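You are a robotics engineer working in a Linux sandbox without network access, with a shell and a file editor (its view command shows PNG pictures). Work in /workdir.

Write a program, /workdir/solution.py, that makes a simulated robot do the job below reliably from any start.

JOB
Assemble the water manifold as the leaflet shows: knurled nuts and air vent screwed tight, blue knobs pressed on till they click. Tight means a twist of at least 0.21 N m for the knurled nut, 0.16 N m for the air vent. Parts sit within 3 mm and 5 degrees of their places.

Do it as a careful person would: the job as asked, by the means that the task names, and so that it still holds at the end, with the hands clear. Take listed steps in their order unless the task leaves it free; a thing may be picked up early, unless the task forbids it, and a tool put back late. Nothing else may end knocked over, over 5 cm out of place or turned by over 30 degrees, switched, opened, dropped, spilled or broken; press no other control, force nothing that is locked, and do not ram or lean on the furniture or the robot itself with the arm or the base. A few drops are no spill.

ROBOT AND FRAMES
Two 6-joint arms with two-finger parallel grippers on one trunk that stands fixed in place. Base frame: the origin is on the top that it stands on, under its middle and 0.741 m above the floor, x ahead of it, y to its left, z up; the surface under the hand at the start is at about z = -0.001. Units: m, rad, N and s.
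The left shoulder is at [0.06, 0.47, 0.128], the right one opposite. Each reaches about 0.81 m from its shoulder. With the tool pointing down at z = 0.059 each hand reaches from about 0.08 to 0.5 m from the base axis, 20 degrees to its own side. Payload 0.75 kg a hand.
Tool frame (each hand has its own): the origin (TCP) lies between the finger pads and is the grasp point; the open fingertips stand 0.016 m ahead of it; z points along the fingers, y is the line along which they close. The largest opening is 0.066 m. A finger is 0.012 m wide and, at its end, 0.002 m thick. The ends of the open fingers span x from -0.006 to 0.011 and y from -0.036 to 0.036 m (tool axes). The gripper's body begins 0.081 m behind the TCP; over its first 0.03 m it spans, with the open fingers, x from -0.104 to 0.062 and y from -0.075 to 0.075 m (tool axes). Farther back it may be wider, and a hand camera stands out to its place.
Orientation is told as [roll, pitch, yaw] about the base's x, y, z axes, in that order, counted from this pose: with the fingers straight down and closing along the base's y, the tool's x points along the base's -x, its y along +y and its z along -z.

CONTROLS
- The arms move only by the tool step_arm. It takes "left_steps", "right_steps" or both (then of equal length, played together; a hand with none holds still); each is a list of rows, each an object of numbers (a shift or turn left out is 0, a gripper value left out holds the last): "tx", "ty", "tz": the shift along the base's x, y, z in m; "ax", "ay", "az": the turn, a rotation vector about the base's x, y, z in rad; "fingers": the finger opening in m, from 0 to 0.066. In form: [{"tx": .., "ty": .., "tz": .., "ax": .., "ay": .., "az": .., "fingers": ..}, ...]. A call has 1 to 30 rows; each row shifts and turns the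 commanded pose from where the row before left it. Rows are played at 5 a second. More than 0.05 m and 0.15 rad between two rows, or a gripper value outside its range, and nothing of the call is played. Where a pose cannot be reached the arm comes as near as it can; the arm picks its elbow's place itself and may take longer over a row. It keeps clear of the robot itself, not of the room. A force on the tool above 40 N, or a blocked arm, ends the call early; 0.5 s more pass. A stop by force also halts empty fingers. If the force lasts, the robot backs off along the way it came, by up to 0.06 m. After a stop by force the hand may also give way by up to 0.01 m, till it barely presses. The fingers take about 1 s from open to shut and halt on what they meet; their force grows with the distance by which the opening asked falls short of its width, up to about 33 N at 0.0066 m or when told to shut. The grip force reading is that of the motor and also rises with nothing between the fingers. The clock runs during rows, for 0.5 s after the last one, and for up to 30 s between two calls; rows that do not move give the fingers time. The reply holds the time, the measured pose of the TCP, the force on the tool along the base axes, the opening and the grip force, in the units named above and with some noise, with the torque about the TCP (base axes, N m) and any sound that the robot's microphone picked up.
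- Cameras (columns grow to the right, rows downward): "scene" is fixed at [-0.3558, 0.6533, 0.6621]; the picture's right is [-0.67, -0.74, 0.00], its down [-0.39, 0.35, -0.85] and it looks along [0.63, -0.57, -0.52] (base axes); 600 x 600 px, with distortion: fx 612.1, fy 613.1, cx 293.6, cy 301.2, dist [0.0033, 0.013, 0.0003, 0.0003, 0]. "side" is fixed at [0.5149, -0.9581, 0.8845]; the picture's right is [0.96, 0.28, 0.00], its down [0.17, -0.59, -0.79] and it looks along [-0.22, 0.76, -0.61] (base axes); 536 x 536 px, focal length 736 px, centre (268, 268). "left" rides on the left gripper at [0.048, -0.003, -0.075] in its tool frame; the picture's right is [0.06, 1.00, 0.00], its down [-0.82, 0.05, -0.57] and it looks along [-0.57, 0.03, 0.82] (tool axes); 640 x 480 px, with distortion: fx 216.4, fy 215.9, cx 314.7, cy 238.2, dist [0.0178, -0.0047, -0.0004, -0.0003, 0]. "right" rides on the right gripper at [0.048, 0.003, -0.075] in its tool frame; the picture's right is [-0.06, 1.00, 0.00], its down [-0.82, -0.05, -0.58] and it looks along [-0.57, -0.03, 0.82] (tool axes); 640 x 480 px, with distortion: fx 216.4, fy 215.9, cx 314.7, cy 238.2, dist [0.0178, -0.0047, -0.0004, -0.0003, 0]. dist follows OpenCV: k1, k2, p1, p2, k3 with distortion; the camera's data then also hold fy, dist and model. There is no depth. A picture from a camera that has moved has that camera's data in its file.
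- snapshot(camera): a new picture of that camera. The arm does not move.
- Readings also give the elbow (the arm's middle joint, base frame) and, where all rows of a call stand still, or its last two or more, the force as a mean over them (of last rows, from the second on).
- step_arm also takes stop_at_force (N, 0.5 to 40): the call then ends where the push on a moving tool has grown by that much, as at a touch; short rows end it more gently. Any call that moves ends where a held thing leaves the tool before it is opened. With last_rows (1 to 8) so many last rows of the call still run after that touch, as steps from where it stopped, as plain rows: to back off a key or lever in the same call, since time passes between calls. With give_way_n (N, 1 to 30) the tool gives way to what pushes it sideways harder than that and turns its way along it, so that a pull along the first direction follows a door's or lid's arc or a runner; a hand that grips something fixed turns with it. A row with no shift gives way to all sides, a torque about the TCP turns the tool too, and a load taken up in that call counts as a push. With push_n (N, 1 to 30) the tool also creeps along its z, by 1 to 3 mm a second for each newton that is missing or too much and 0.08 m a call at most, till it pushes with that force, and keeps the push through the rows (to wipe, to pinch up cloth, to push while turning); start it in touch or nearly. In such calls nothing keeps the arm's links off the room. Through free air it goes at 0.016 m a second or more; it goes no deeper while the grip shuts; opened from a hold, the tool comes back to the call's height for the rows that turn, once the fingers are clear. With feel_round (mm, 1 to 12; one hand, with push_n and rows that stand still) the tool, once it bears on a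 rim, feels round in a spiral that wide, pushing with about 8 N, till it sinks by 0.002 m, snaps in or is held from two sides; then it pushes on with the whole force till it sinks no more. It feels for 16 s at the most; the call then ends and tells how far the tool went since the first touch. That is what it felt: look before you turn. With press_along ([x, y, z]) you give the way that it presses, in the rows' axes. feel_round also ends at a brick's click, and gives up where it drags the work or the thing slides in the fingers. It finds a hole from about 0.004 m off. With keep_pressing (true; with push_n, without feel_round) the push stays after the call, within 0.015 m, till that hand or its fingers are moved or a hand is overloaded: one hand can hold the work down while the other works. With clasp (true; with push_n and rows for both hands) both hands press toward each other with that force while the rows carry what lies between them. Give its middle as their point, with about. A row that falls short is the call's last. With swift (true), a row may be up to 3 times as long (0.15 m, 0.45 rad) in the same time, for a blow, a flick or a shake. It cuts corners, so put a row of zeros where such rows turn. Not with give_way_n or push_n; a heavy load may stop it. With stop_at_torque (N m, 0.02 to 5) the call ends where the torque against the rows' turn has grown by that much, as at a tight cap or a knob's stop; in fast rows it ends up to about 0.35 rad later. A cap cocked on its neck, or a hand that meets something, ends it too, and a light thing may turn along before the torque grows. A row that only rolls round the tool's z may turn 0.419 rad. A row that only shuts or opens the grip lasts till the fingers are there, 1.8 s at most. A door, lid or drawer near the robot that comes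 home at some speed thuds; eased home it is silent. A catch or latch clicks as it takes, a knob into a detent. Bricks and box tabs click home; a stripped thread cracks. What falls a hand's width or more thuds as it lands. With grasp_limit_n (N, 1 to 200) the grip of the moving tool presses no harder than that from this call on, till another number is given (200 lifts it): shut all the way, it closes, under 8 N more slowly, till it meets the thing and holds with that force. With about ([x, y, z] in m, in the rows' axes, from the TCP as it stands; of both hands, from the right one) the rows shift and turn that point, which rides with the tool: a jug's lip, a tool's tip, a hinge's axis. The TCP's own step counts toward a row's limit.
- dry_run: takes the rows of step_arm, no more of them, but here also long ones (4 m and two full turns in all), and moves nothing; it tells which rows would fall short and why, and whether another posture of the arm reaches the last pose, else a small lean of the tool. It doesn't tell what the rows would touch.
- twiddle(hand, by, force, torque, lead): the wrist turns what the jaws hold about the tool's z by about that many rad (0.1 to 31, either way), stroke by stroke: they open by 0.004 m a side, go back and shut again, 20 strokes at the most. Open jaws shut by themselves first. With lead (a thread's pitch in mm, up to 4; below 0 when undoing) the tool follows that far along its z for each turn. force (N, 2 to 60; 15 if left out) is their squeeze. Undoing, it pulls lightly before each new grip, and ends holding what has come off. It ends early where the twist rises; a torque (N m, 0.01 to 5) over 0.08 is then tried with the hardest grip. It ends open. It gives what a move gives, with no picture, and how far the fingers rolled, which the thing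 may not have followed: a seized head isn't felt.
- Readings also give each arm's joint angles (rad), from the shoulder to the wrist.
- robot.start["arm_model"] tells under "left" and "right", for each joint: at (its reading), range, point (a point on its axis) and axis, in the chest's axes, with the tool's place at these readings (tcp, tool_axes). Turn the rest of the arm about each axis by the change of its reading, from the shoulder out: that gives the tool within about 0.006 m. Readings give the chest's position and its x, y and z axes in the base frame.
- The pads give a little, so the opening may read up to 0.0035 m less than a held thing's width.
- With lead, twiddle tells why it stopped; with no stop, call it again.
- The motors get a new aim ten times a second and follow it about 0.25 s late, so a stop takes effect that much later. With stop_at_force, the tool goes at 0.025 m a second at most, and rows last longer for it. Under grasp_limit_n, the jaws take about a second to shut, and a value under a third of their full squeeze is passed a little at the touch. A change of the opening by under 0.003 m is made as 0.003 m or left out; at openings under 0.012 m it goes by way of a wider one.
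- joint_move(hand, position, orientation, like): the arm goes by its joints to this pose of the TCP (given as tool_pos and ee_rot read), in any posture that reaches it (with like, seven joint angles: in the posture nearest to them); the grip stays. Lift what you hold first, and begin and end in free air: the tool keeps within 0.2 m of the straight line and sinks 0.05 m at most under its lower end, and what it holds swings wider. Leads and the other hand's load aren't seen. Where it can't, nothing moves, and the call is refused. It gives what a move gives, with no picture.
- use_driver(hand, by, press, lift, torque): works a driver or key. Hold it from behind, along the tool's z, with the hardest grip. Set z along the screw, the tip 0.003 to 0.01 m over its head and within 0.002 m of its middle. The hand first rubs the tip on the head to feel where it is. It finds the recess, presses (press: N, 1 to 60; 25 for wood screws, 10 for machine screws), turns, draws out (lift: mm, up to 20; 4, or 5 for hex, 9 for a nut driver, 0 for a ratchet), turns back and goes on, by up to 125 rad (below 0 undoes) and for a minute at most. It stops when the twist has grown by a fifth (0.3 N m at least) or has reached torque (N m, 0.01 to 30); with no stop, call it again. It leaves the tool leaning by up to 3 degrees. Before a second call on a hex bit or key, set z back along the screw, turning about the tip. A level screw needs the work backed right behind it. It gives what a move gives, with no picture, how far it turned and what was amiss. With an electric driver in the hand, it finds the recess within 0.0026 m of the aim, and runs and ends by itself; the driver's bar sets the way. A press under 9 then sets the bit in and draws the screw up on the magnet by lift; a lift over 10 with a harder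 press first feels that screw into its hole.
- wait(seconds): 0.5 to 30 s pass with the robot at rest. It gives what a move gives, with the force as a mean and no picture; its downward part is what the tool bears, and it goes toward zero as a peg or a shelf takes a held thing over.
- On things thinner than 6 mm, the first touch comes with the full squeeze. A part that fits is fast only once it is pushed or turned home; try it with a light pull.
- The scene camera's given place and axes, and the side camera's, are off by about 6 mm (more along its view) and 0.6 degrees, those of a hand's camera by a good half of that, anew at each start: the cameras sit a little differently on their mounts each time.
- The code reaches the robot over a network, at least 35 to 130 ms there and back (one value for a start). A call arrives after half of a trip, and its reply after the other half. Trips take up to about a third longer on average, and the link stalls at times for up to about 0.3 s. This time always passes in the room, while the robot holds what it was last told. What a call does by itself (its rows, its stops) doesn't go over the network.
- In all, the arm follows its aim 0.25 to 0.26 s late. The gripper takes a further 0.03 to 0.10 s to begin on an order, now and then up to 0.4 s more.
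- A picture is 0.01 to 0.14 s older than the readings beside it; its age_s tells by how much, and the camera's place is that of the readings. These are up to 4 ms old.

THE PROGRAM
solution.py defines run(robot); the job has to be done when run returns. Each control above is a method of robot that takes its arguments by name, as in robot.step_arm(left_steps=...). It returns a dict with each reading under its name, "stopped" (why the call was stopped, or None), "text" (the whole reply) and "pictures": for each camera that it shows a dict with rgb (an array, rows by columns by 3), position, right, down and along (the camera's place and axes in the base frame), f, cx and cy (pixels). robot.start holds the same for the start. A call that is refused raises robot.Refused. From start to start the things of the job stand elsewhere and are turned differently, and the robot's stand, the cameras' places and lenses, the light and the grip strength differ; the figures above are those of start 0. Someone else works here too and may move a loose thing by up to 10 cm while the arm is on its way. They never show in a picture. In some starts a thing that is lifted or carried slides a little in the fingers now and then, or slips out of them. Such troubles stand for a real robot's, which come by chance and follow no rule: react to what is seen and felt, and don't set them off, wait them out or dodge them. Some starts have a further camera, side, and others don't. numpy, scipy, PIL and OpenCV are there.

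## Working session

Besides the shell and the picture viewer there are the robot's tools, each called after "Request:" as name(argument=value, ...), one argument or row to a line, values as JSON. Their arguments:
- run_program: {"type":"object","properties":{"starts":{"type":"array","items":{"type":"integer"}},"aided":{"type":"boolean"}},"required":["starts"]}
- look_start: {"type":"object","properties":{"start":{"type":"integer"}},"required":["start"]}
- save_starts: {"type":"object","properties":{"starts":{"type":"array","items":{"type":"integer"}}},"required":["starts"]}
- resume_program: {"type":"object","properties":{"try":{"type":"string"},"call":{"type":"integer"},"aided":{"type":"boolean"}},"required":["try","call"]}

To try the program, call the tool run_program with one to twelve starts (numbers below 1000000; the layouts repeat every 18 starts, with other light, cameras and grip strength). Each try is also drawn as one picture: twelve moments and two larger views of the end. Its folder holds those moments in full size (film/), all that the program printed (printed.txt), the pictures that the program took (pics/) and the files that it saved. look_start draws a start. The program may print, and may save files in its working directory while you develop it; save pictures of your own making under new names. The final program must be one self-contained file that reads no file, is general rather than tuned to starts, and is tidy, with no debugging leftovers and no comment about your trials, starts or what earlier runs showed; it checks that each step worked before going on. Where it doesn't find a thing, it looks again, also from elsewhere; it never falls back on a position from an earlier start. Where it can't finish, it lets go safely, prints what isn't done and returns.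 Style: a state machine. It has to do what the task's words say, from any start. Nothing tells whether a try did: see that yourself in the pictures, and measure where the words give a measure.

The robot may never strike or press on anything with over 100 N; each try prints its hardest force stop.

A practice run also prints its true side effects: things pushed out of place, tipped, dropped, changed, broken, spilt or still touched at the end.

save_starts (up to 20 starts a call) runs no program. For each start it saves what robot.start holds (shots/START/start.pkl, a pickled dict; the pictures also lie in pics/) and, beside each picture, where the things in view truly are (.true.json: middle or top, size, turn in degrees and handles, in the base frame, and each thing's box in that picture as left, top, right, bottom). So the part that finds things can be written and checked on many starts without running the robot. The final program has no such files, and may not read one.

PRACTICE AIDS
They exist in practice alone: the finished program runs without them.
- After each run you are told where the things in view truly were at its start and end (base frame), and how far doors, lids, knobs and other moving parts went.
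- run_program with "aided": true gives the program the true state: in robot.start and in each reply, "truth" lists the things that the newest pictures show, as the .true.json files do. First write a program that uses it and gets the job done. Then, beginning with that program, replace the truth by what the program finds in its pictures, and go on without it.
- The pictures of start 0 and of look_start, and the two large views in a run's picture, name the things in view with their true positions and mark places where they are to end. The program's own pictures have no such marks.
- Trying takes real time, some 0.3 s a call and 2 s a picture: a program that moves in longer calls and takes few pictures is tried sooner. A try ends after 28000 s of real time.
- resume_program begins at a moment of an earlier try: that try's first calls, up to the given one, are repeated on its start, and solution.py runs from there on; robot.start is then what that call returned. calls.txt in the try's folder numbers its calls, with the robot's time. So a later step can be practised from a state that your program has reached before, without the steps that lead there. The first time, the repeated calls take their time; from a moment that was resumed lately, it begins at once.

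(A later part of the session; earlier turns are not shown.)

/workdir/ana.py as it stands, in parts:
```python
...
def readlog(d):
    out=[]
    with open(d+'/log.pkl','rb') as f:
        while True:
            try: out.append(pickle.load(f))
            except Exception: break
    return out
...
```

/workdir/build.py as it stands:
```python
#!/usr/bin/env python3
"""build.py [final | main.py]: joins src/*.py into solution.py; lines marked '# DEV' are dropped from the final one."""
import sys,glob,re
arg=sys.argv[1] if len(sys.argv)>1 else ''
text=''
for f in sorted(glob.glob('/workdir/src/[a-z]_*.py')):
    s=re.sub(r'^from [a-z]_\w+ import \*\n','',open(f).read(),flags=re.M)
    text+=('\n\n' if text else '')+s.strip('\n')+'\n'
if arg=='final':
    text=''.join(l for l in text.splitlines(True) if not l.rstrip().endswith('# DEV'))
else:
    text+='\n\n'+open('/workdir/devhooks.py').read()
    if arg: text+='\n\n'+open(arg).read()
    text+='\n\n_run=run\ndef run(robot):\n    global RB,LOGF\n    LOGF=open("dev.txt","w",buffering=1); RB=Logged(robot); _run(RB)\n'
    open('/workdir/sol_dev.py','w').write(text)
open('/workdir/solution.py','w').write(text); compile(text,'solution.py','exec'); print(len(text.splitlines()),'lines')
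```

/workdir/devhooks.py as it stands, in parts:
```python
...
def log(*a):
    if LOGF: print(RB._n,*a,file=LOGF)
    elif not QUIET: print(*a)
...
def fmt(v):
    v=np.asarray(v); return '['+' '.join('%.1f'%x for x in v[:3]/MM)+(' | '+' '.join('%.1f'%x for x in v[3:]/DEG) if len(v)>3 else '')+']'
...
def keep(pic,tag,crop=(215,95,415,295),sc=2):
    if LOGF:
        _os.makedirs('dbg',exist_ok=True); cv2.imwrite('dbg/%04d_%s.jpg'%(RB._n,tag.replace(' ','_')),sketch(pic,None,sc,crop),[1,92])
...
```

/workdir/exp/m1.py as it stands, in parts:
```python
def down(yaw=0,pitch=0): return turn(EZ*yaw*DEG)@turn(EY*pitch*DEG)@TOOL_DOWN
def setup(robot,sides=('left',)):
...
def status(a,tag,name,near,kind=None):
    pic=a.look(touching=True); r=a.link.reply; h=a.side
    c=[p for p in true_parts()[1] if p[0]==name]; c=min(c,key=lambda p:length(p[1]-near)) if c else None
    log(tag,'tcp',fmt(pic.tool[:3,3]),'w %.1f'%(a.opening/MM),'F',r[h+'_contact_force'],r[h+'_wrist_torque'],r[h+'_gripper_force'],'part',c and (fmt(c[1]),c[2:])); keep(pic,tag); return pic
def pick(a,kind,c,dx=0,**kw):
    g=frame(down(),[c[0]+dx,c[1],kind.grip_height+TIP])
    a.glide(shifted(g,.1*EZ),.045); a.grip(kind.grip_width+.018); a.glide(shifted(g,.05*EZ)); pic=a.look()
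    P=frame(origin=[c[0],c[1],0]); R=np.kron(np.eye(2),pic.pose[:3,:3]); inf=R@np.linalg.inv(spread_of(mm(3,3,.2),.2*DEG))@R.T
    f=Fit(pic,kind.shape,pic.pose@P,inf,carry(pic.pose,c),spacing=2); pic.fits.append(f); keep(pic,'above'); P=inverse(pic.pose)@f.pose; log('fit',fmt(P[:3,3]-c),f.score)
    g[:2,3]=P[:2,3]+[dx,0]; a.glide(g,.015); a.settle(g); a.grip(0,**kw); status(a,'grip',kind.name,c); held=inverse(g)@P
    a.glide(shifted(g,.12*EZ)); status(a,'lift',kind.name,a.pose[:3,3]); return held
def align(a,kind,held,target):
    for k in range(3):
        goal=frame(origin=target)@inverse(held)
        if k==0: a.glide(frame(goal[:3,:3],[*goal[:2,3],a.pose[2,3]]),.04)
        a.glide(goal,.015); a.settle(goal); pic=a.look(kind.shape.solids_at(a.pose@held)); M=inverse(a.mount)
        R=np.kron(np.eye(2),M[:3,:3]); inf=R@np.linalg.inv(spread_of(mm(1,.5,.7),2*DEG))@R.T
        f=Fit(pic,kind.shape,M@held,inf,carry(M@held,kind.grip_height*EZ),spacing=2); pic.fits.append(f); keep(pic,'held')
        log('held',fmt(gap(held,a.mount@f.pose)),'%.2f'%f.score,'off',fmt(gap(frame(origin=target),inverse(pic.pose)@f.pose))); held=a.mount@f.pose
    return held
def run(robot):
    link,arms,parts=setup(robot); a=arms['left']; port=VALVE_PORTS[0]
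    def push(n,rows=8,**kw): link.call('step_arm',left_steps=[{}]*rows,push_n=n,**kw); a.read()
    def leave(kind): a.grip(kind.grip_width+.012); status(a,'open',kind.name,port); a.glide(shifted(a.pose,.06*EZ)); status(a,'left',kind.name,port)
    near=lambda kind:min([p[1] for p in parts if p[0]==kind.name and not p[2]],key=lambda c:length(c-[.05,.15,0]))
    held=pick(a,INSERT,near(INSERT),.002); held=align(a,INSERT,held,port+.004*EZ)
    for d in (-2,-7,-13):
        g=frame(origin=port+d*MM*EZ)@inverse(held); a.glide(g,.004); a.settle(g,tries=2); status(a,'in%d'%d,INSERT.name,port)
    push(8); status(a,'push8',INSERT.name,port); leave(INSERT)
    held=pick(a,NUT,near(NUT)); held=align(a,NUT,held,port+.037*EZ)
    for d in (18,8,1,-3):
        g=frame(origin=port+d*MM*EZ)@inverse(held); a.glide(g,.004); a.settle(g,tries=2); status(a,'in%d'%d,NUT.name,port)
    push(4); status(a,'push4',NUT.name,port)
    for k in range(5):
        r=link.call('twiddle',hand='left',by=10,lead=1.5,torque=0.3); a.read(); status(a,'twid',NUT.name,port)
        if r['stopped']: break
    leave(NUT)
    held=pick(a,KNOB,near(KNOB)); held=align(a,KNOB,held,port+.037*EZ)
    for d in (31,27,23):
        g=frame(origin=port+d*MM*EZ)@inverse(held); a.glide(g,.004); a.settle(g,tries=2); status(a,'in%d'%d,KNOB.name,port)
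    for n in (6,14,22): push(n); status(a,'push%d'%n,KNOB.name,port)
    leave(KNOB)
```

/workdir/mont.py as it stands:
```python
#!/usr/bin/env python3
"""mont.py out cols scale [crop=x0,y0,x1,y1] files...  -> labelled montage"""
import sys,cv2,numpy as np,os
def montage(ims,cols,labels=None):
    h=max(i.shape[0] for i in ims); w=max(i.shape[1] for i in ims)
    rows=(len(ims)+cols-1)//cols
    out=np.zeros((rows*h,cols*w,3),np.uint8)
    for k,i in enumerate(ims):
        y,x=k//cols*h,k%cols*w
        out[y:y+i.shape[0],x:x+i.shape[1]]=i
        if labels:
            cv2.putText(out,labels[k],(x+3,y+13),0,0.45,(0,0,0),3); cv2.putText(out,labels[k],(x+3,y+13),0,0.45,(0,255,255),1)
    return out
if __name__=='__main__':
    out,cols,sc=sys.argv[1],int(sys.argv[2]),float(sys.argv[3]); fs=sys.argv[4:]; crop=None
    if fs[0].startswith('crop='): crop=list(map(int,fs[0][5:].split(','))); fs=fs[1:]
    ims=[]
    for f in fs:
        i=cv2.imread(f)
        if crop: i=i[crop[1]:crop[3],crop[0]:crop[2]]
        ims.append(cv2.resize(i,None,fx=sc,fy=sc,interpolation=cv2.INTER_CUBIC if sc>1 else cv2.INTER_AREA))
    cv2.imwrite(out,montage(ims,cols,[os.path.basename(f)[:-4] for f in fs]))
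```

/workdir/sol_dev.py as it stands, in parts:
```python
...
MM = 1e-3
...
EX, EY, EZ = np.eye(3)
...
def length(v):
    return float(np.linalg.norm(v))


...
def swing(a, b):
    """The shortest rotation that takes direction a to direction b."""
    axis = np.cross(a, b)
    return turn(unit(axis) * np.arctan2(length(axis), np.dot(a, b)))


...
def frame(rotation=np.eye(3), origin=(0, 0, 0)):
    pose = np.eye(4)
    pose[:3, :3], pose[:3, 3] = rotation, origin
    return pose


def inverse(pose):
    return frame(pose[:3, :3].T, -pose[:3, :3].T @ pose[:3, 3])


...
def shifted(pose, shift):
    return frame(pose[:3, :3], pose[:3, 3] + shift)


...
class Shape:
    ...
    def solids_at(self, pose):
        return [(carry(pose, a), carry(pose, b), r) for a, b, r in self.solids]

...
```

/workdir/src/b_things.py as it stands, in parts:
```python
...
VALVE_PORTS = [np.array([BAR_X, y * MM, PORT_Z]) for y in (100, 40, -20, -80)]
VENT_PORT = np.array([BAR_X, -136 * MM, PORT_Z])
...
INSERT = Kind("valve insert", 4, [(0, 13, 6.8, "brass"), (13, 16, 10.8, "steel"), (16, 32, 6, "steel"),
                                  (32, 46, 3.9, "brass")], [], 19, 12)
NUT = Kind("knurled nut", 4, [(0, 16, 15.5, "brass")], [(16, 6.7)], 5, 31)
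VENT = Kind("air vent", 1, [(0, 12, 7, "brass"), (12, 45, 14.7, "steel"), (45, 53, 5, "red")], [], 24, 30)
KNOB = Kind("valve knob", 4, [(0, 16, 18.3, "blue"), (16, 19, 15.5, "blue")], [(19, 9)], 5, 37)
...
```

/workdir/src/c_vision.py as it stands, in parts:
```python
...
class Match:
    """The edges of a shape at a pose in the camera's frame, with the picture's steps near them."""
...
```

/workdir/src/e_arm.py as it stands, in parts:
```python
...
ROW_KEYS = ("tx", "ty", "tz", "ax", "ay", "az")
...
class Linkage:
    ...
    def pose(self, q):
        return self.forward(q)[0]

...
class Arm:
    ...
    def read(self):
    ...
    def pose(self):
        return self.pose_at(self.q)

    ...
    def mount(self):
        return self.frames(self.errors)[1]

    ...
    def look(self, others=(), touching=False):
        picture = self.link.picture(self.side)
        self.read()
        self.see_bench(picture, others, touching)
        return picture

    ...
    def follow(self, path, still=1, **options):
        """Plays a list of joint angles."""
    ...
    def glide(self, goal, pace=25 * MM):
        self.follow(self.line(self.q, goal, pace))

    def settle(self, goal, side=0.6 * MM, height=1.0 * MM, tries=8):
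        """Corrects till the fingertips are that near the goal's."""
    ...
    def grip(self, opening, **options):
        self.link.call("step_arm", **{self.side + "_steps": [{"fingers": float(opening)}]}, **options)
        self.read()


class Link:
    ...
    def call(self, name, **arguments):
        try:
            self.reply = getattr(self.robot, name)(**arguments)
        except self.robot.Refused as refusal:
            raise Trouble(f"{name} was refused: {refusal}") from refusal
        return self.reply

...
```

View /workdir/v/a.png

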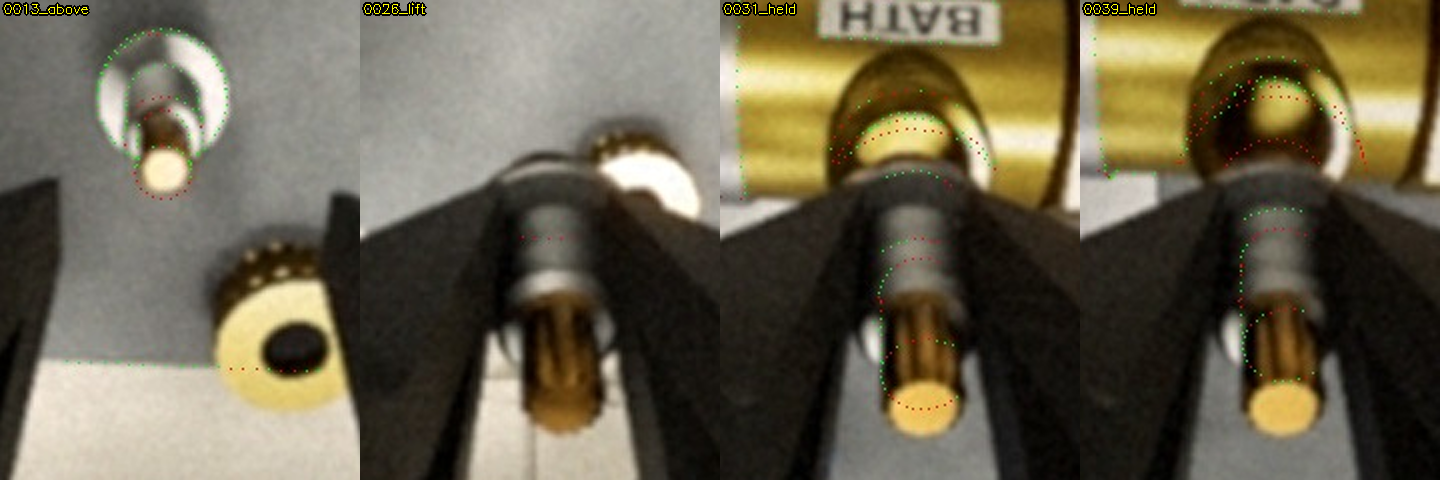

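```bash
cd /workdir && python3 - <<'E'
s=open('exp/m1.py').read()
s=s.replace("P=inverse(pic.pose)@f.pose; log('fit',fmt(P[:3,3]-c),f.score)","P=a.pose@a.mount@f.pose; log('fit',fmt(P[:3,3]-c),f.score)")
s=s.replace("held=inverse(g)@P","held=inverse(a.pose)@P; held[1,3]=0")
i=s.index("def align"); j=s.index("def run")
s=s[:i]+'''def align(a,kind,held,target):
    for k in range(2):
        goal=frame(origin=target)@inverse(held)
        if k==0: a.glide(frame(goal[:3,:3],[*goal[:2,3],a.pose[2,3]]),.04)
        a.glide(goal,.015); a.settle(goal); pic=a.look(kind.shape.solids_at(a.pose@held)); M=inverse(a.mount)
        pic.free[:]=1; pic.fits.append(Match(pic,kind.shape,M@held,2,spacing=2)); keep(pic,'held')
        status(a,'over',kind.name,target)
    return held
'''+s[j:]
s=s.replace('''    for d in (-2,-7,-13):
        g=frame(origin=port+d*MM*EZ)@inverse(held); a.glide(g,.004); a.settle(g,tries=2); status(a,'in%d'%d,INSERT.name,port)
''','''    lower(INSERT,(-2,-7,-12))
''').replace('''    for d in (18,8,1,-3):
        g=frame(origin=port+d*MM*EZ)@inverse(held); a.glide(g,.004); a.settle(g,tries=2); status(a,'in%d'%d,NUT.name,port)
''','''    lower(NUT,(18,12,6,1,-3))
''').replace('''    for d in (31,27,23):
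        g=frame(origin=port+d*MM*EZ)@inverse(held); a.glide(g,.004); a.settle(g,tries=2); status(a,'in%d'%d,KNOB.name,port)
''','''    lower(KNOB,(31,27,23))
''').replace("    near=lambda",'''    def lower(kind,ds):
        for d in ds:
            g=frame(origin=port+d*MM*EZ)@inverse(held); a.glide(g,.004); status(a,'in%d'%d,kind.name,port)
            if a.pose[2,3]>g[2,3]+.003: break
    near=lambda''')
open('exp/m2.py','w').write(s)
E
python3 build.py exp/m2.py
```

```text
754 lines
```

Request:
run_program(
  starts=[0],
  aided=true,
)

```text
start 0: the program ran to its end; ended at 458 s after 143 calls; force stops 0; side effects: none; picture: runs/008_start0/film.png
truly, at the start (base frame, m): valve insert middle [0.127, 0.173, 0.03], turned 109.0 degrees; valve insert middle [0.133, 0.231, 0.03], turned 121.0 degrees; valve insert middle [0.221, 0.234, 0.03], turned 24.0 degrees; valve insert middle [0.36, 0.173, 0.03], turned -142.0 degrees; knurled nut middle [0.322, 0.239, 0.015], turned -83.0 degrees; valve knob middle [0.177, -0.259, 0.017], turned -93.0 degrees; knurled nut middle [0.377, 0.039, 0.015], turned -35.0 degrees; valve knob middle [0.252, -0.263, 0.017], turned -93.0 degrees; knurled nut middle [0.41, 0.2, 0.015], turned 103.0 degrees; valve knob middle [0.294, 0.051, 0.017], turned 16.0 degrees; knurled nut middle [0.385, -0.047, 0.015], turned 39.0 degrees; valve knob middle [0.322, -0.029, 0.017], turned 38.0 degrees; air vent middle [0.089, -0.209, 0.018], turned -160.0 degrees; water manifold board middle [0.265, -0.019, 0.007], turned -93.0 degrees; manifold bar middle [0.195, -0.016, 0.039], turned -93.0 degrees; water manifold leaflet middle [0.576, 0.218, 0.132], turned -94.0 degrees
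truly, at the end (base frame, m): valve insert middle [0.127, 0.173, 0.03], turned 109.0 degrees; valve insert middle [0.133, 0.23, 0.03], turned 121.0 degrees; valve insert middle [0.221, 0.234, 0.03], turned 24.0 degrees; valve insert middle [0.201, 0.084, 0.081], turned -168.0 degrees; knurled nut middle [0.322, 0.238, 0.015], turned -83.0 degrees; valve knob middle [0.177, -0.26, 0.017], turned -93.0 degrees; knurled nut middle [0.201, 0.085, 0.072], turned -76.0 degrees; valve knob middle [0.252, -0.264, 0.017], turned -93.0 degrees; knurled nut middle [0.41, 0.199, 0.015], turned 103.0 degrees; valve knob middle [0.201, 0.084, 0.101], turned 15.0 degrees; knurled nut middle [0.385, -0.047, 0.015], turned 39.0 degrees; valve knob middle [0.322, -0.029, 0.017], turned 38.0 degrees; air vent middle [0.089, -0.209, 0.018], turned -160.0 degrees; manifold bar middle [0.195, -0.016, 0.039], turned -93.0 degrees; water manifold board middle [0.265, -0.019, 0.007], turned -93.0 degrees; folded teal t-shirt middle [0.49, -0.49, 0.034], turned 88.0 degrees
```

```bash
cd /workdir && grep -v -e settle -e ' see ' runs/008_start0/dev.txt | cut -c1-330; python3 - <<'E'
from ana import *
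for n,name,kw,r in readlog('runs/008_start0'):
    if name=='twiddle' or (name=='step_arm' and 'push_n' in kw):
        t=[l for l in r['text'].split('\n') if not l.startswith(('left_','right_','chest'))]
        print(n,name,{k:v for k,v in kw.items() if 'steps' not in k},' | '.join(t)[:500])
E
python3 mont.py v/a.png 9 0.53 $(ls runs/008_start0/dbg/* | grep -v -e over -e lift)
```

```text
13 fit [1.7 -1.2 -22.6] 0.6530305778544279
24 grip tcp [86.7 196.5 34.7] w 11.5 F [-2.8, 3.2, 1.5] [-0.16, -0.07, -0.04] 32.6 part ('[84.8 196.7 23.0]', (0, -144.0))
26 lift tcp [90.4 192.4 152.7] w 11.5 F [0.8, -1.2, -4.7] [-0.06, -0.13, 0.01] 32.5 part ('[88.0 192.9 141.0]', (1, -145.0))
37 over tcp [-68.4 99.1 103.8] w 11.5 F [3.5, -9.8, 0.6] [0.17, 0.01, -0.05] 33.5 part ('[-71.3 99.4 93.0]', (0, -144.0))
40 over tcp [-67.7 99.1 103.7] w 11.5 F [2.5, -8.8, 0.1] [0.18, -0.02, 0.0] 33.2 part ('[-70.3 99.5 93.0]', (0, -144.0))
42 in-2 tcp [-67.2 100.2 100.1] w 11.5 F [0.4, -1.1, 3.3] [0.15, 0.15, 0.02] 33.1 part ('[-69.4 100.5 89.0]', (0, -144.0))
44 in-7 tcp [-67.5 99.6 94.6] w 11.5 F [1.8, -1.1, 7.3] [0.26, 0.0, 0.02] 32.8 part ('[-70.4 100.5 84.0]', (0, -144.0))
46 in-12 tcp [-67.4 99.7 91.6] w 11.5 F [-0.3, 2.2, 12.0] [0.21, 0.03, 0.06] 32.7 part ('[-70.4 100.5 81.0]', (1, -144.0))
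48 push8 tcp [-67.4 99.7 91.6] w 11.5 F [0.1, 2.6, 10.0] [0.23, 0.01, 0.04] 33.2 part ('[-70.4 100.5 81.0]', (1, -144.0))
50 open tcp [-67.4 99.7 91.5] w 23.7 F [0.1, 0.4, -0.7] [-0.07, -0.01, 0.02] 0.0 part ('[-70.4 100.5 81.0]', (1, -144.0))
52 left tcp [-68.6 100.1 145.8] w 23.7 F [0.6, 0.3, -4.4] [-0.17, -0.12, 0.03] 0.0 part ('[-70.4 100.5 81.0]', (1, -144.0))
56 fit [0.9 -0.1 -7.1] 0.776888780535489
64 grip tcp [108.2 64.8 19.4] w 31.0 F [3.0, -3.1, -0.7] [-0.17, -0.15, -0.01] 32.6 part ('[108.8 64.8 8.0]', (0, -35.0))
66 lift tcp [110.4 61.2 137.3] w 31.0 F [-9.6, 12.7, -4.7] [-0.2, -0.06, -0.02] 33.2 part ('[110.9 61.9 126.0]', (1, -35.0))
71 over tcp [-70.2 99.3 120.0] w 31.0 F [-0.8, 0.2, 0.8] [0.19, 0.12, 0.02] 32.7 part ('[-69.3 99.5 109.0]', (0, -35.0))
76 over tcp [-70.2 99.9 119.7] w 31.0 F [-0.4, -0.7, -4.6] [-0.15, -0.13, 0.03] 32.8 part ('[-69.4 100.5 109.0]', (0, -35.0))
78 in18 tcp [-69.8 100.6 101.5] w 31.0 F [0.6, -1.6, 2.9] [0.16, 0.13, -0.02] 33.7 part ('[-69.4 100.5 90.0]', (0, -35.0))
80 in12 tcp [-70.5 99.7 93.6] w 31.0 F [0.4, -2.0, 3.7] [0.16, 0.11, 0.04] 33.1 part ('[-69.4 100.5 83.0]', (0, -35.0))
82 in6 tcp [-71.1 100.2 87.6] w 31.0 F [0.6, -0.3, 2.6] [0.15, 0.09, 0.03] 32.8 part ('[-70.4 100.5 77.0]', (0, -35.0))
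84 in1 tcp [-71.5 99.7 82.8] w 31.0 F [1.1, -2.4, 2.9] [0.18, 0.01, -0.03] 32.9 part ('[-70.4 100.5 72.0]', (0, -35.0))
86 in-3 tcp [-71.2 99.5 81.8] w 31.0 F [0.5, -2.9, 13.1] [0.25, 0.04, 0.0] 33.2 part ('[-70.4 100.5 71.0]', (0, -35.0))
88 push4 tcp [-71.2 99.6 81.7] w 31.0 F [-0.5, -1.4, 7.1] [0.18, 0.0, 0.02] 33.2 part ('[-70.4 100.5 71.0]', (0, -36.0))
89    > twiddle {'fingers rolled': 6.126, 'strokes': 4}
90 twid tcp [-71.2 99.0 73.9] w 65.9 F [-0.2, 0.9, 0.9] [0.18, 0.03, -0.02] 0.1 part ('[-69.4 100.5 70.0]', (2, -28.0))
91    > twiddle {'fingers rolled': 10.001, 'strokes': 5}
92 twid tcp [-68.9 94.6 79.1] w 65.9 F [0.3, 0.5, 1.4] [-0.17, 0.0, 0.08] 0.1 part ('[-70.3 99.5 70.0]', (2, 119.0))
93    > twiddle {'fingers rolled': 8.727, 'strokes': 5}
94 twid tcp [-69.0 97.3 72.0] w 65.9 F [0.2, 2.5, 1.2] [0.16, 0.08, -0.01] 0.2 part ('[-69.3 99.5 68.0]', (0, -62.0))
95    > twiddle {'fingers rolled': 5.48, 'strokes': 4}
96 twid tcp [-71.8 99.7 86.3] w 65.9 F [0.7, -3.9, -0.5] [0.0, 0.06, 0.03] 0.0 part ('[-69.3 99.5 67.0]', (0, -40.0))
97    > twiddle {'stopped': 'the grip shut on nothing', 'fingers rolled': 6.981, 'strokes': 3}
98 twid tcp [-66.2 96.9 89.2] w 11.8 F [-0.1, -0.1, -0.3] [0.11, 0.04, 0.03] 12.7 part ('[-69.4 100.5 65.0]', (0, -76.0))
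100 open tcp [-65.0 97.1 89.3] w 42.9 F [1.3, -3.4, 1.7] [0.19, 0.03, -0.07] 0.0 part ('[-69.4 100.5 65.0]', (0, -76.0))
102 left tcp [-65.7 96.4 150.1] w 42.9 F [-0.1, 0.6, -4.5] [-0.17, -0.11, 0.02] 0.1 part ('[-69.4 100.5 65.0]', (0, -76.0))
106 fit [0.5 -0.6 -10.0] 0.8132202232438432
117 grip tcp [24.2 71.4 20.0] w 35.8 F [3.2, -5.4, -0.3] [0.07, -0.04, -0.01] 32.1 part ('[25.3 71.4 10.0]', (0, 15.0))
119 lift tcp [25.5 69.9 137.3] w 35.8 F [0.5, 0.4, -4.0] [-0.09, -0.02, -0.01] 33.0 part ('[27.4 69.5 127.0]', (1, 15.0))
126 over tcp [-70.2 100.0 120.6] w 35.8 F [-0.7, 1.0, -4.1] [0.13, 0.01, -0.05] 33.1 part ('[-68.4 100.6 111.0]', (0, 15.0))
129 over tcp [-70.6 99.8 120.6] w 35.8 F [-1.6, 1.5, -2.6] [0.03, -0.05, -0.02] 32.9 part ('[-69.4 100.5 111.0]', (0, 15.0))
131 in31 tcp [-69.6 98.5 116.1] w 35.8 F [0.1, -0.9, 4.3] [0.18, 0.04, -0.04] 33.0 part ('[-68.3 98.6 106.0]', (1, 15.0))
133 in27 tcp [-69.9 98.1 114.2] w 35.8 F [0.4, -3.2, 14.9] [0.28, 0.1, -0.01] 33.5 part ('[-68.3 98.6 105.0]', (1, 15.0))
135 push6 tcp [-70.3 98.7 105.0] w 35.8 F [1.8, -2.8, 11.9] [0.3, 0.07, 0.02] 33.0 part ('[-69.3 98.5 95.0]', (1, 15.0))
137 push14 tcp [-70.2 98.6 104.8] w 35.8 F [0.7, -1.9, 16.7] [0.31, 0.17, 0.01] 32.3 part ('[-69.3 98.5 95.0]', (1, 15.0))
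138    > step_arm {'heard': 'snap'}
139 push22 tcp [-70.6 99.2 103.4] w 35.8 F [-1.1, 3.1, 25.6] [0.49, 0.2, 0.05] 32.5 part ('[-69.3 99.5 94.0]', (1, 15.0))
141 open tcp [-70.7 99.5 103.4] w 49.0 F [-0.5, 1.3, -1.4] [-0.08, -0.03, 0.03] 0.1 part ('[-69.3 99.5 94.0]', (0, 15.0))
143 left tcp [-70.1 98.3 148.5] w 49.0 F [1.3, -0.2, -5.3] [-0.19, -0.01, 0.02] 0.1 part ('[-69.3 99.5 94.0]', (0, 15.0))
47 step_arm {'push_n': 8} time: 51.2 | left joints allow a turn about the tool's z of: [4.189, -1.92]
87 step_arm {'push_n': 4} time: 88.3 | left joints allow a turn about the tool's z of: [4.189, -1.92]
89 twiddle {'hand': 'left', 'by': 10, 'lead': 1.5, 'torque': 0.3} time: 148.8 | fingers rolled: 6.126 | strokes: 4
91 twiddle {'hand': 'left', 'by': 10, 'lead': 1.5, 'torque': 0.3} time: 216.6 | fingers rolled: 10.001 | strokes: 5
93 twiddle {'hand': 'left', 'by': 10, 'lead': 1.5, 'torque': 0.3} time: 288.5 | fingers rolled: 8.727 | strokes: 5
95 twiddle {'hand': 'left', 'by': 10, 'lead': 1.5, 'torque': 0.3} time: 354.2 | fingers rolled: 5.48 | strokes: 4
97 twiddle {'hand': 'left', 'by': 10, 'lead': 1.5, 'torque': 0.3} time: 415.4 | fingers rolled: 6.981 | strokes: 3 | stopped: the grip shut on nothing
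134 step_arm {'push_n': 6} time: 449.4 | left joints allow a turn about the tool's z of: [4.189, -1.92]
136 step_arm {'push_n': 14} time: 451.6 | left joints allow a turn about the tool's z of: [4.189, -1.92]
138 step_arm {'push_n': 22} time: 453.9 | left joints allow a turn about the tool's z of: [4.189, -1.92] | heard: snap
```

View /workdir/v/a.png

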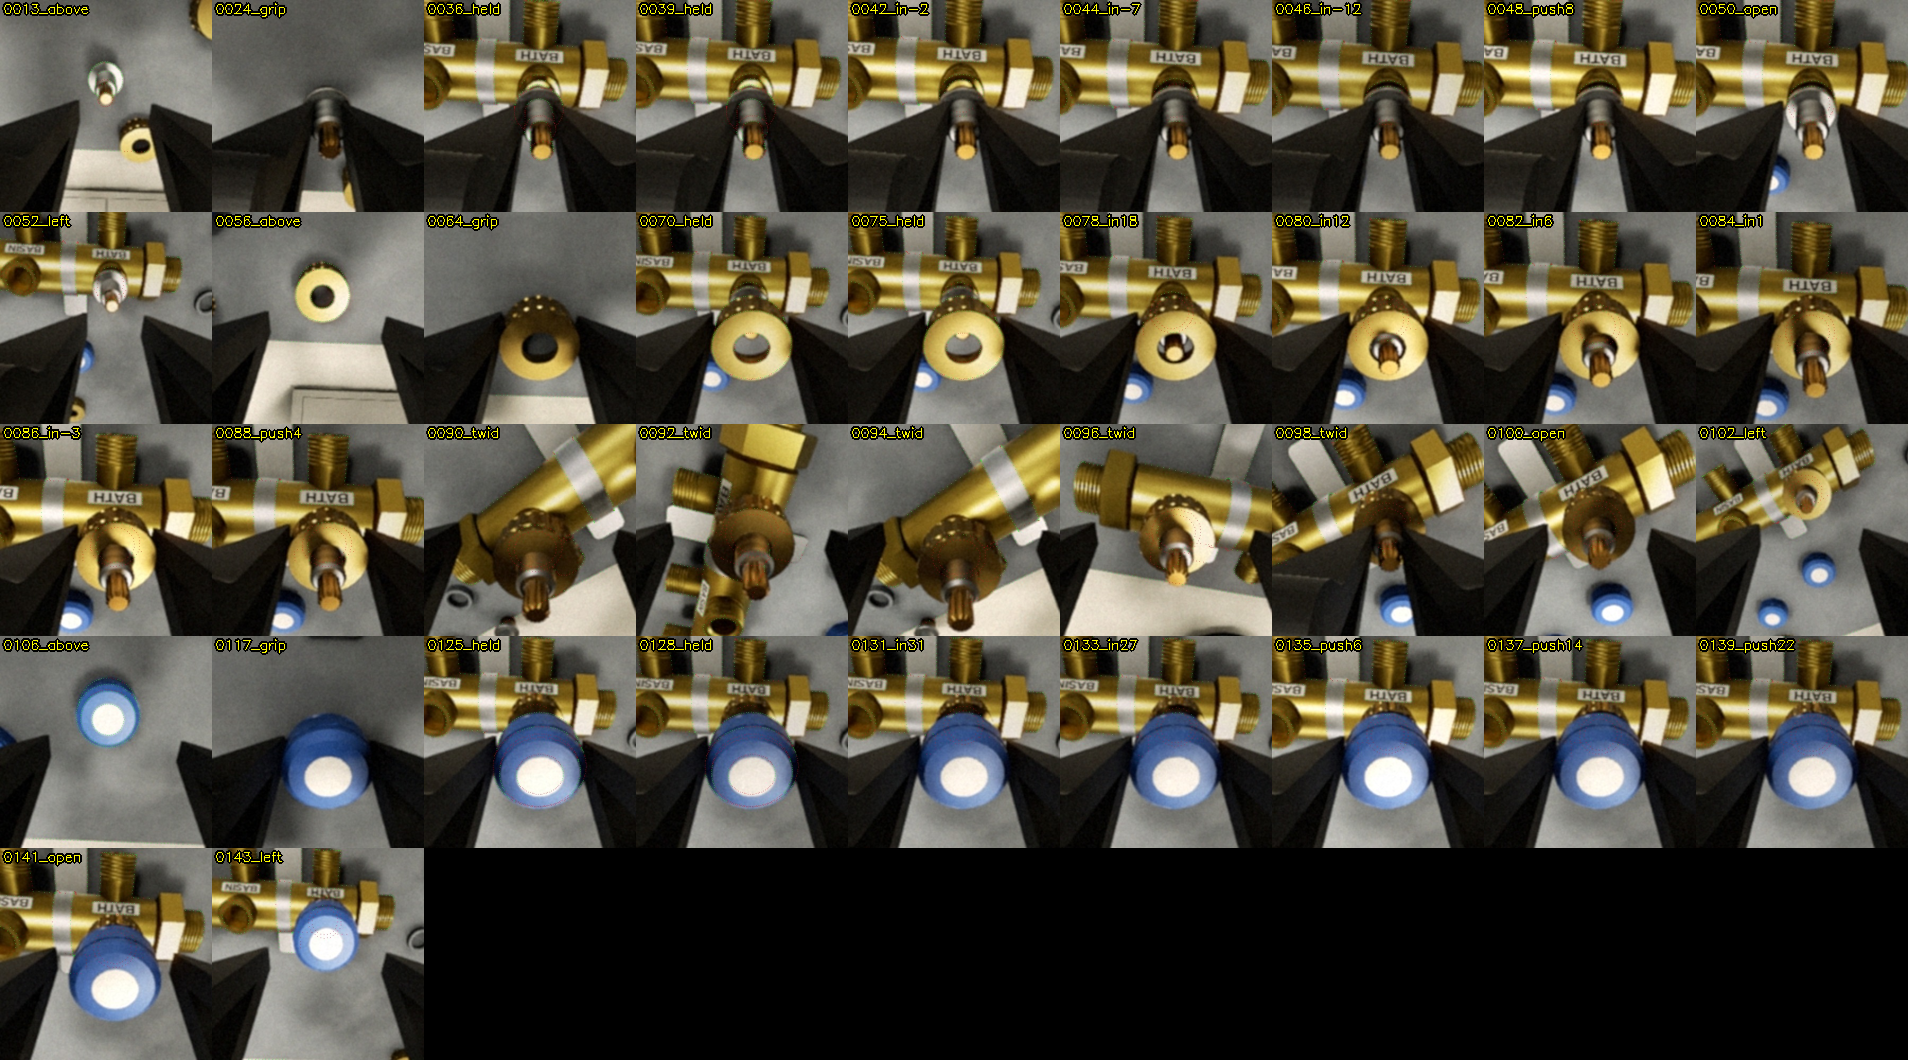

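```bash
cd /workdir
python3 - <<'E'
s=open('exp/m2.py').read()
j=s.index("def run")
s=s[:j]+'''def run(robot):
    link,arms,parts=setup(robot,('left','right'))
    def push(n,rows=8,**kw): link.call('step_arm',**{a.side+'_steps':[{}]*rows},push_n=n,**kw); a.read()
    def leave(kind): a.grip(kind.grip_width+.012); status(a,'open',kind.name,port); a.glide(shifted(a.pose,.06*EZ)); status(a,'left',kind.name,port)
    def lower(kind,ds):
        for d in ds:
            g=frame(origin=port+d*MM*EZ)@inverse(held); a.glide(g,.004); status(a,'in%d'%d,kind.name,port)
            if a.pose[2,3]>g[2,3]+.003: break
    def roll(by,step=.14,**kw):
        n=int(abs(by)/step)+1; z=a.linkage.pose(a.q+a.lead)[:3,2]; q0=a.q[5]
        r=link.call('step_arm',**{a.side+'_steps':[dict(zip(ROW_KEYS[3:],(z*by/n).tolist()))]*n+[{}]},**kw); a.read()
        T=np.array(r[a.side+'_wrist_torque'])@z
        log('roll %.3f got %.3f T %.2f'%(by,a.q[5]-q0,T),fmt(a.pose[:3,3]),r[a.side+'_contact_force'],r['time']); return r,T
    def screw(kind):
        for stroke in range(8):
            while a.q[5]<2.0:
                r,T=roll(min(2.6,2.6-a.q[5]),stop_at_torque=.15,**({'push_n':3} if stroke==0 else {})); status(a,'roll',kind.name,port)
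                if r['stopped']: break
            if r['stopped']: break
            a.grip(kind.grip_width+.009)
            while a.q[5]>-2.5: roll(max(-5,-2.6-a.q[5]),.4)
            g=a.pose; g=frame(swing(g[:3,2],-EZ)@g[:3,:3],[*port[:2],g[2,3]]); a.settle(g); a.grip(0,grasp_limit_n=12)
        a.grip(0,grasp_limit_n=200)
        for k in range(14):
            roll(.012 if k<10 else .05)
            if k%3==1: status(a,'tight',kind.name,port)
    near=lambda kind:min([p[1] for p in parts if p[0]==kind.name and not p[2]],key=lambda c:length(c-[.05,.15,0]))
    a=arms['left']; port=VALVE_PORTS[0]
    held=pick(a,INSERT,near(INSERT),.002); held=align(a,INSERT,held,port+.004*EZ); lower(INSERT,(-2,-7))
    for n in (10,15,20,25): push(n); status(a,'push%d'%n,INSERT.name,port)
    leave(INSERT)
    held=pick(a,NUT,near(NUT)); held=align(a,NUT,held,port+.037*EZ); lower(NUT,(18,10,3,-2))
    push(4); status(a,'push4',NUT.name,port); screw(NUT); leave(NUT)
    a.follow([np.r_[a.q[:5],t] for t in np.linspace(a.q[5],1,20)]); a.glide(frame(down(),[-.03,.3,.2]),.045)
    a=arms['right']; port=VENT_PORT
    held=pick(a,VENT,near(VENT)); held=align(a,VENT,held,port+.004*EZ); lower(VENT,(-1,-4))
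    push(4); status(a,'push4',VENT.name,port); screw(VENT); leave(VENT)
'''
open('exp/m3.py','w').write(s)
E
python3 build.py exp/m3.py
```

```text
768 lines
```

Request:
run_program(
  starts=[5],
  aided=true,
)

```text
start 5: the program crashed; ended at 19 s after 13 calls; force stops 0; side effects: none; picture: runs/009_start5/film.png
truly, at the start (base frame, m): valve insert middle [0.18, 0.317, 0.015], turned 38.0 degrees; valve insert middle [0.209, 0.257, 0.023], turned 122.0 degrees; valve insert middle [0.302, 0.319, 0.023], turned -90.0 degrees; valve insert middle [0.371, 0.126, 0.023], turned -132.0 degrees; knurled nut middle [0.392, 0.301, 0.008], turned 17.0 degrees; valve knob middle [0.259, -0.142, 0.01], turned 71.0 degrees; knurled nut middle [0.466, 0.184, 0.008], turned 36.0 degrees; valve knob middle [0.34, -0.181, 0.01], turned -90.0 degrees; knurled nut middle [0.506, 0.069, 0.004], turned -9.0 degrees; valve knob middle [0.361, 0.025, 0.01], turned -75.0 degrees; knurled nut middle [0.476, -0.087, 0.008], turned 52.0 degrees; valve knob middle [0.44, 0.085, 0.01], turned 93.0 degrees; air vent middle [0.425, -0.182, 0.027], turned -90.0 degrees; manifold bar middle [0.271, 0.063, 0.032], turned -90.0 degrees; water manifold board middle [0.341, 0.064, 0.0], turned -90.0 degrees; water manifold leaflet middle [0.651, 0.312, 0.125], turned -94.0 degrees
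truly, at the end (base frame, m): valve insert middle [0.18, 0.317, 0.015], turned 38.0 degrees; valve insert middle [0.209, 0.257, 0.023], turned 122.0 degrees; valve insert middle [0.302, 0.319, 0.023], turned -90.0 degrees; valve insert middle [0.371, 0.126, 0.023], turned -132.0 degrees; knurled nut middle [0.392, 0.301, 0.008], turned 17.0 degrees; valve knob middle [0.259, -0.142, 0.01], turned 71.0 degrees; knurled nut middle [0.466, 0.184, 0.008], turned 36.0 degrees; valve knob middle [0.34, -0.181, 0.01], turned -90.0 degrees; knurled nut middle [0.506, 0.069, 0.004], turned -9.0 degrees; valve knob middle [0.361, 0.025, 0.01], turned -75.0 degrees; knurled nut middle [0.476, -0.087, 0.008], turned 52.0 degrees; valve knob middle [0.44, 0.085, 0.01], turned 93.0 degrees; air vent middle [0.425, -0.182, 0.027], turned -90.0 degrees; manifold bar middle [0.271, 0.063, 0.032], turned -90.0 degrees; water manifold board middle [0.341, 0.064, 0.0], turned -90.0 degrees; water manifold leaflet middle [0.651, 0.312, 0.125], turned -94.0 degrees
Traceback (most recent call last):
  File "solution.py", line 768, in run
    LOGF=open("dev.txt","w",buffering=1); RB=Logged(robot); _run(RB)
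                                                            ~~~~^^^^
  File "solution.py", line 727, in run
    link,arms,parts=setup(robot,('left','right'))
                    ~~~~~^^^^^^^^^^^^^^^^^^^^^^^^
  File "solution.py", line 704, in setup
    a.glide(frame(down(yaw,p),[-.04,sg*y,z]),.045); a.look()
    ~~~~~~~^^^^^^^^^^^^^^^^^^^^^^^^^^^^^^^^^^^^^^^
  File "solution.py", line 613, in glide
    self.follow(self.line(self.q, goal, pace))
                ~~~~~~~~~^^^^^^^^^^^^^^^^^^^^
  File "solution.py", line 608, in line
    raise Trouble(f"the {self.side} arm cannot reach there")
<run_path>.Trouble: the right arm cannot reach there
```

```bash
cd /workdir; grep -v -e settle -e ' see ' runs/009_start5/dev.txt | cut -c1-200
```

```text
(no output)
```

```bash
cd /workdir && sed -i 's/\[-.04,sg\*y,z\]/[-.04,sg*y-(.08 if sg<0 else 0),z]/' exp/m3.py && python3 build.py exp/m3.py
```

```text
768 lines
```

Request:
run_program(
  starts=[5],
  aided=true,
)

```text
start 5: the program did not end by itself; ended at 7966 s after 18618 calls; force stops 0; side effects: mf nut1 is still touched; picture: runs/010_start5/film.png
truly, at the start (base frame, m): valve insert middle [0.18, 0.317, 0.015], turned 38.0 degrees; valve insert middle [0.209, 0.257, 0.023], turned 122.0 degrees; valve insert middle [0.302, 0.319, 0.023], turned -90.0 degrees; valve insert middle [0.371, 0.126, 0.023], turned -132.0 degrees; knurled nut middle [0.392, 0.301, 0.008], turned 17.0 degrees; valve knob middle [0.259, -0.142, 0.01], turned 71.0 degrees; knurled nut middle [0.466, 0.184, 0.008], turned 36.0 degrees; valve knob middle [0.34, -0.181, 0.01], turned -90.0 degrees; knurled nut middle [0.506, 0.069, 0.004], turned -9.0 degrees; valve knob middle [0.361, 0.025, 0.01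], turned -75.0 degrees; knurled nut middle [0.476, -0.087, 0.008], turned 52.0 degrees; valve knob middle [0.44, 0.085, 0.01], turned 93.0 degrees; air vent middle [0.425, -0.182, 0.027], turned -90.0 degrees; manifold bar middle [0.271, 0.063, 0.032], turned -90.0 degrees; water manifold board middle [0.341, 0.064, 0.0], turned -90.0 degrees; water manifold leaflet middle [0.651, 0.312, 0.125], turned -94.0 degrees
truly, at the end (base frame, m): valve insert middle [0.18, 0.317, 0.015], turned 38.0 degrees; valve insert middle [0.208, 0.258, 0.023], turned 122.0 degrees; valve insert middle [0.301, 0.32, 0.023], turned -90.0 degrees; valve insert middle [0.268, 0.165, 0.073], turned -130.0 degrees; knurled nut middle [0.391, 0.302, 0.008], turned 17.0 degrees; valve knob middle [0.259, -0.141, 0.01], turned 71.0 degrees; knurled nut middle [0.268, 0.166, 0.068], turned 175.0 degrees; valve knob middle [0.339, -0.18, 0.01], turned -90.0 degrees; knurled nut middle [0.507, 0.069, 0.0], turned -12.0 degrees; valve knob middle [0.36, 0.026, 0.01], turned -75.0 degrees; knurled nut middle [0.475, -0.086, 0.008], turned 52.0 degrees; valve knob middle [0.439, 0.086, 0.01], turned 93.0 degrees; air vent middle [0.424, -0.181, 0.027], turned -90.0 degrees; manifold bar middle [0.269, 0.065, 0.032], turned -89.0 degrees; water manifold board middle [0.34, 0.065, 0.0], turned -90.0 degrees; folded teal t-shirt middle [0.589, -0.396, 0.027], turned 90.0 degrees
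```

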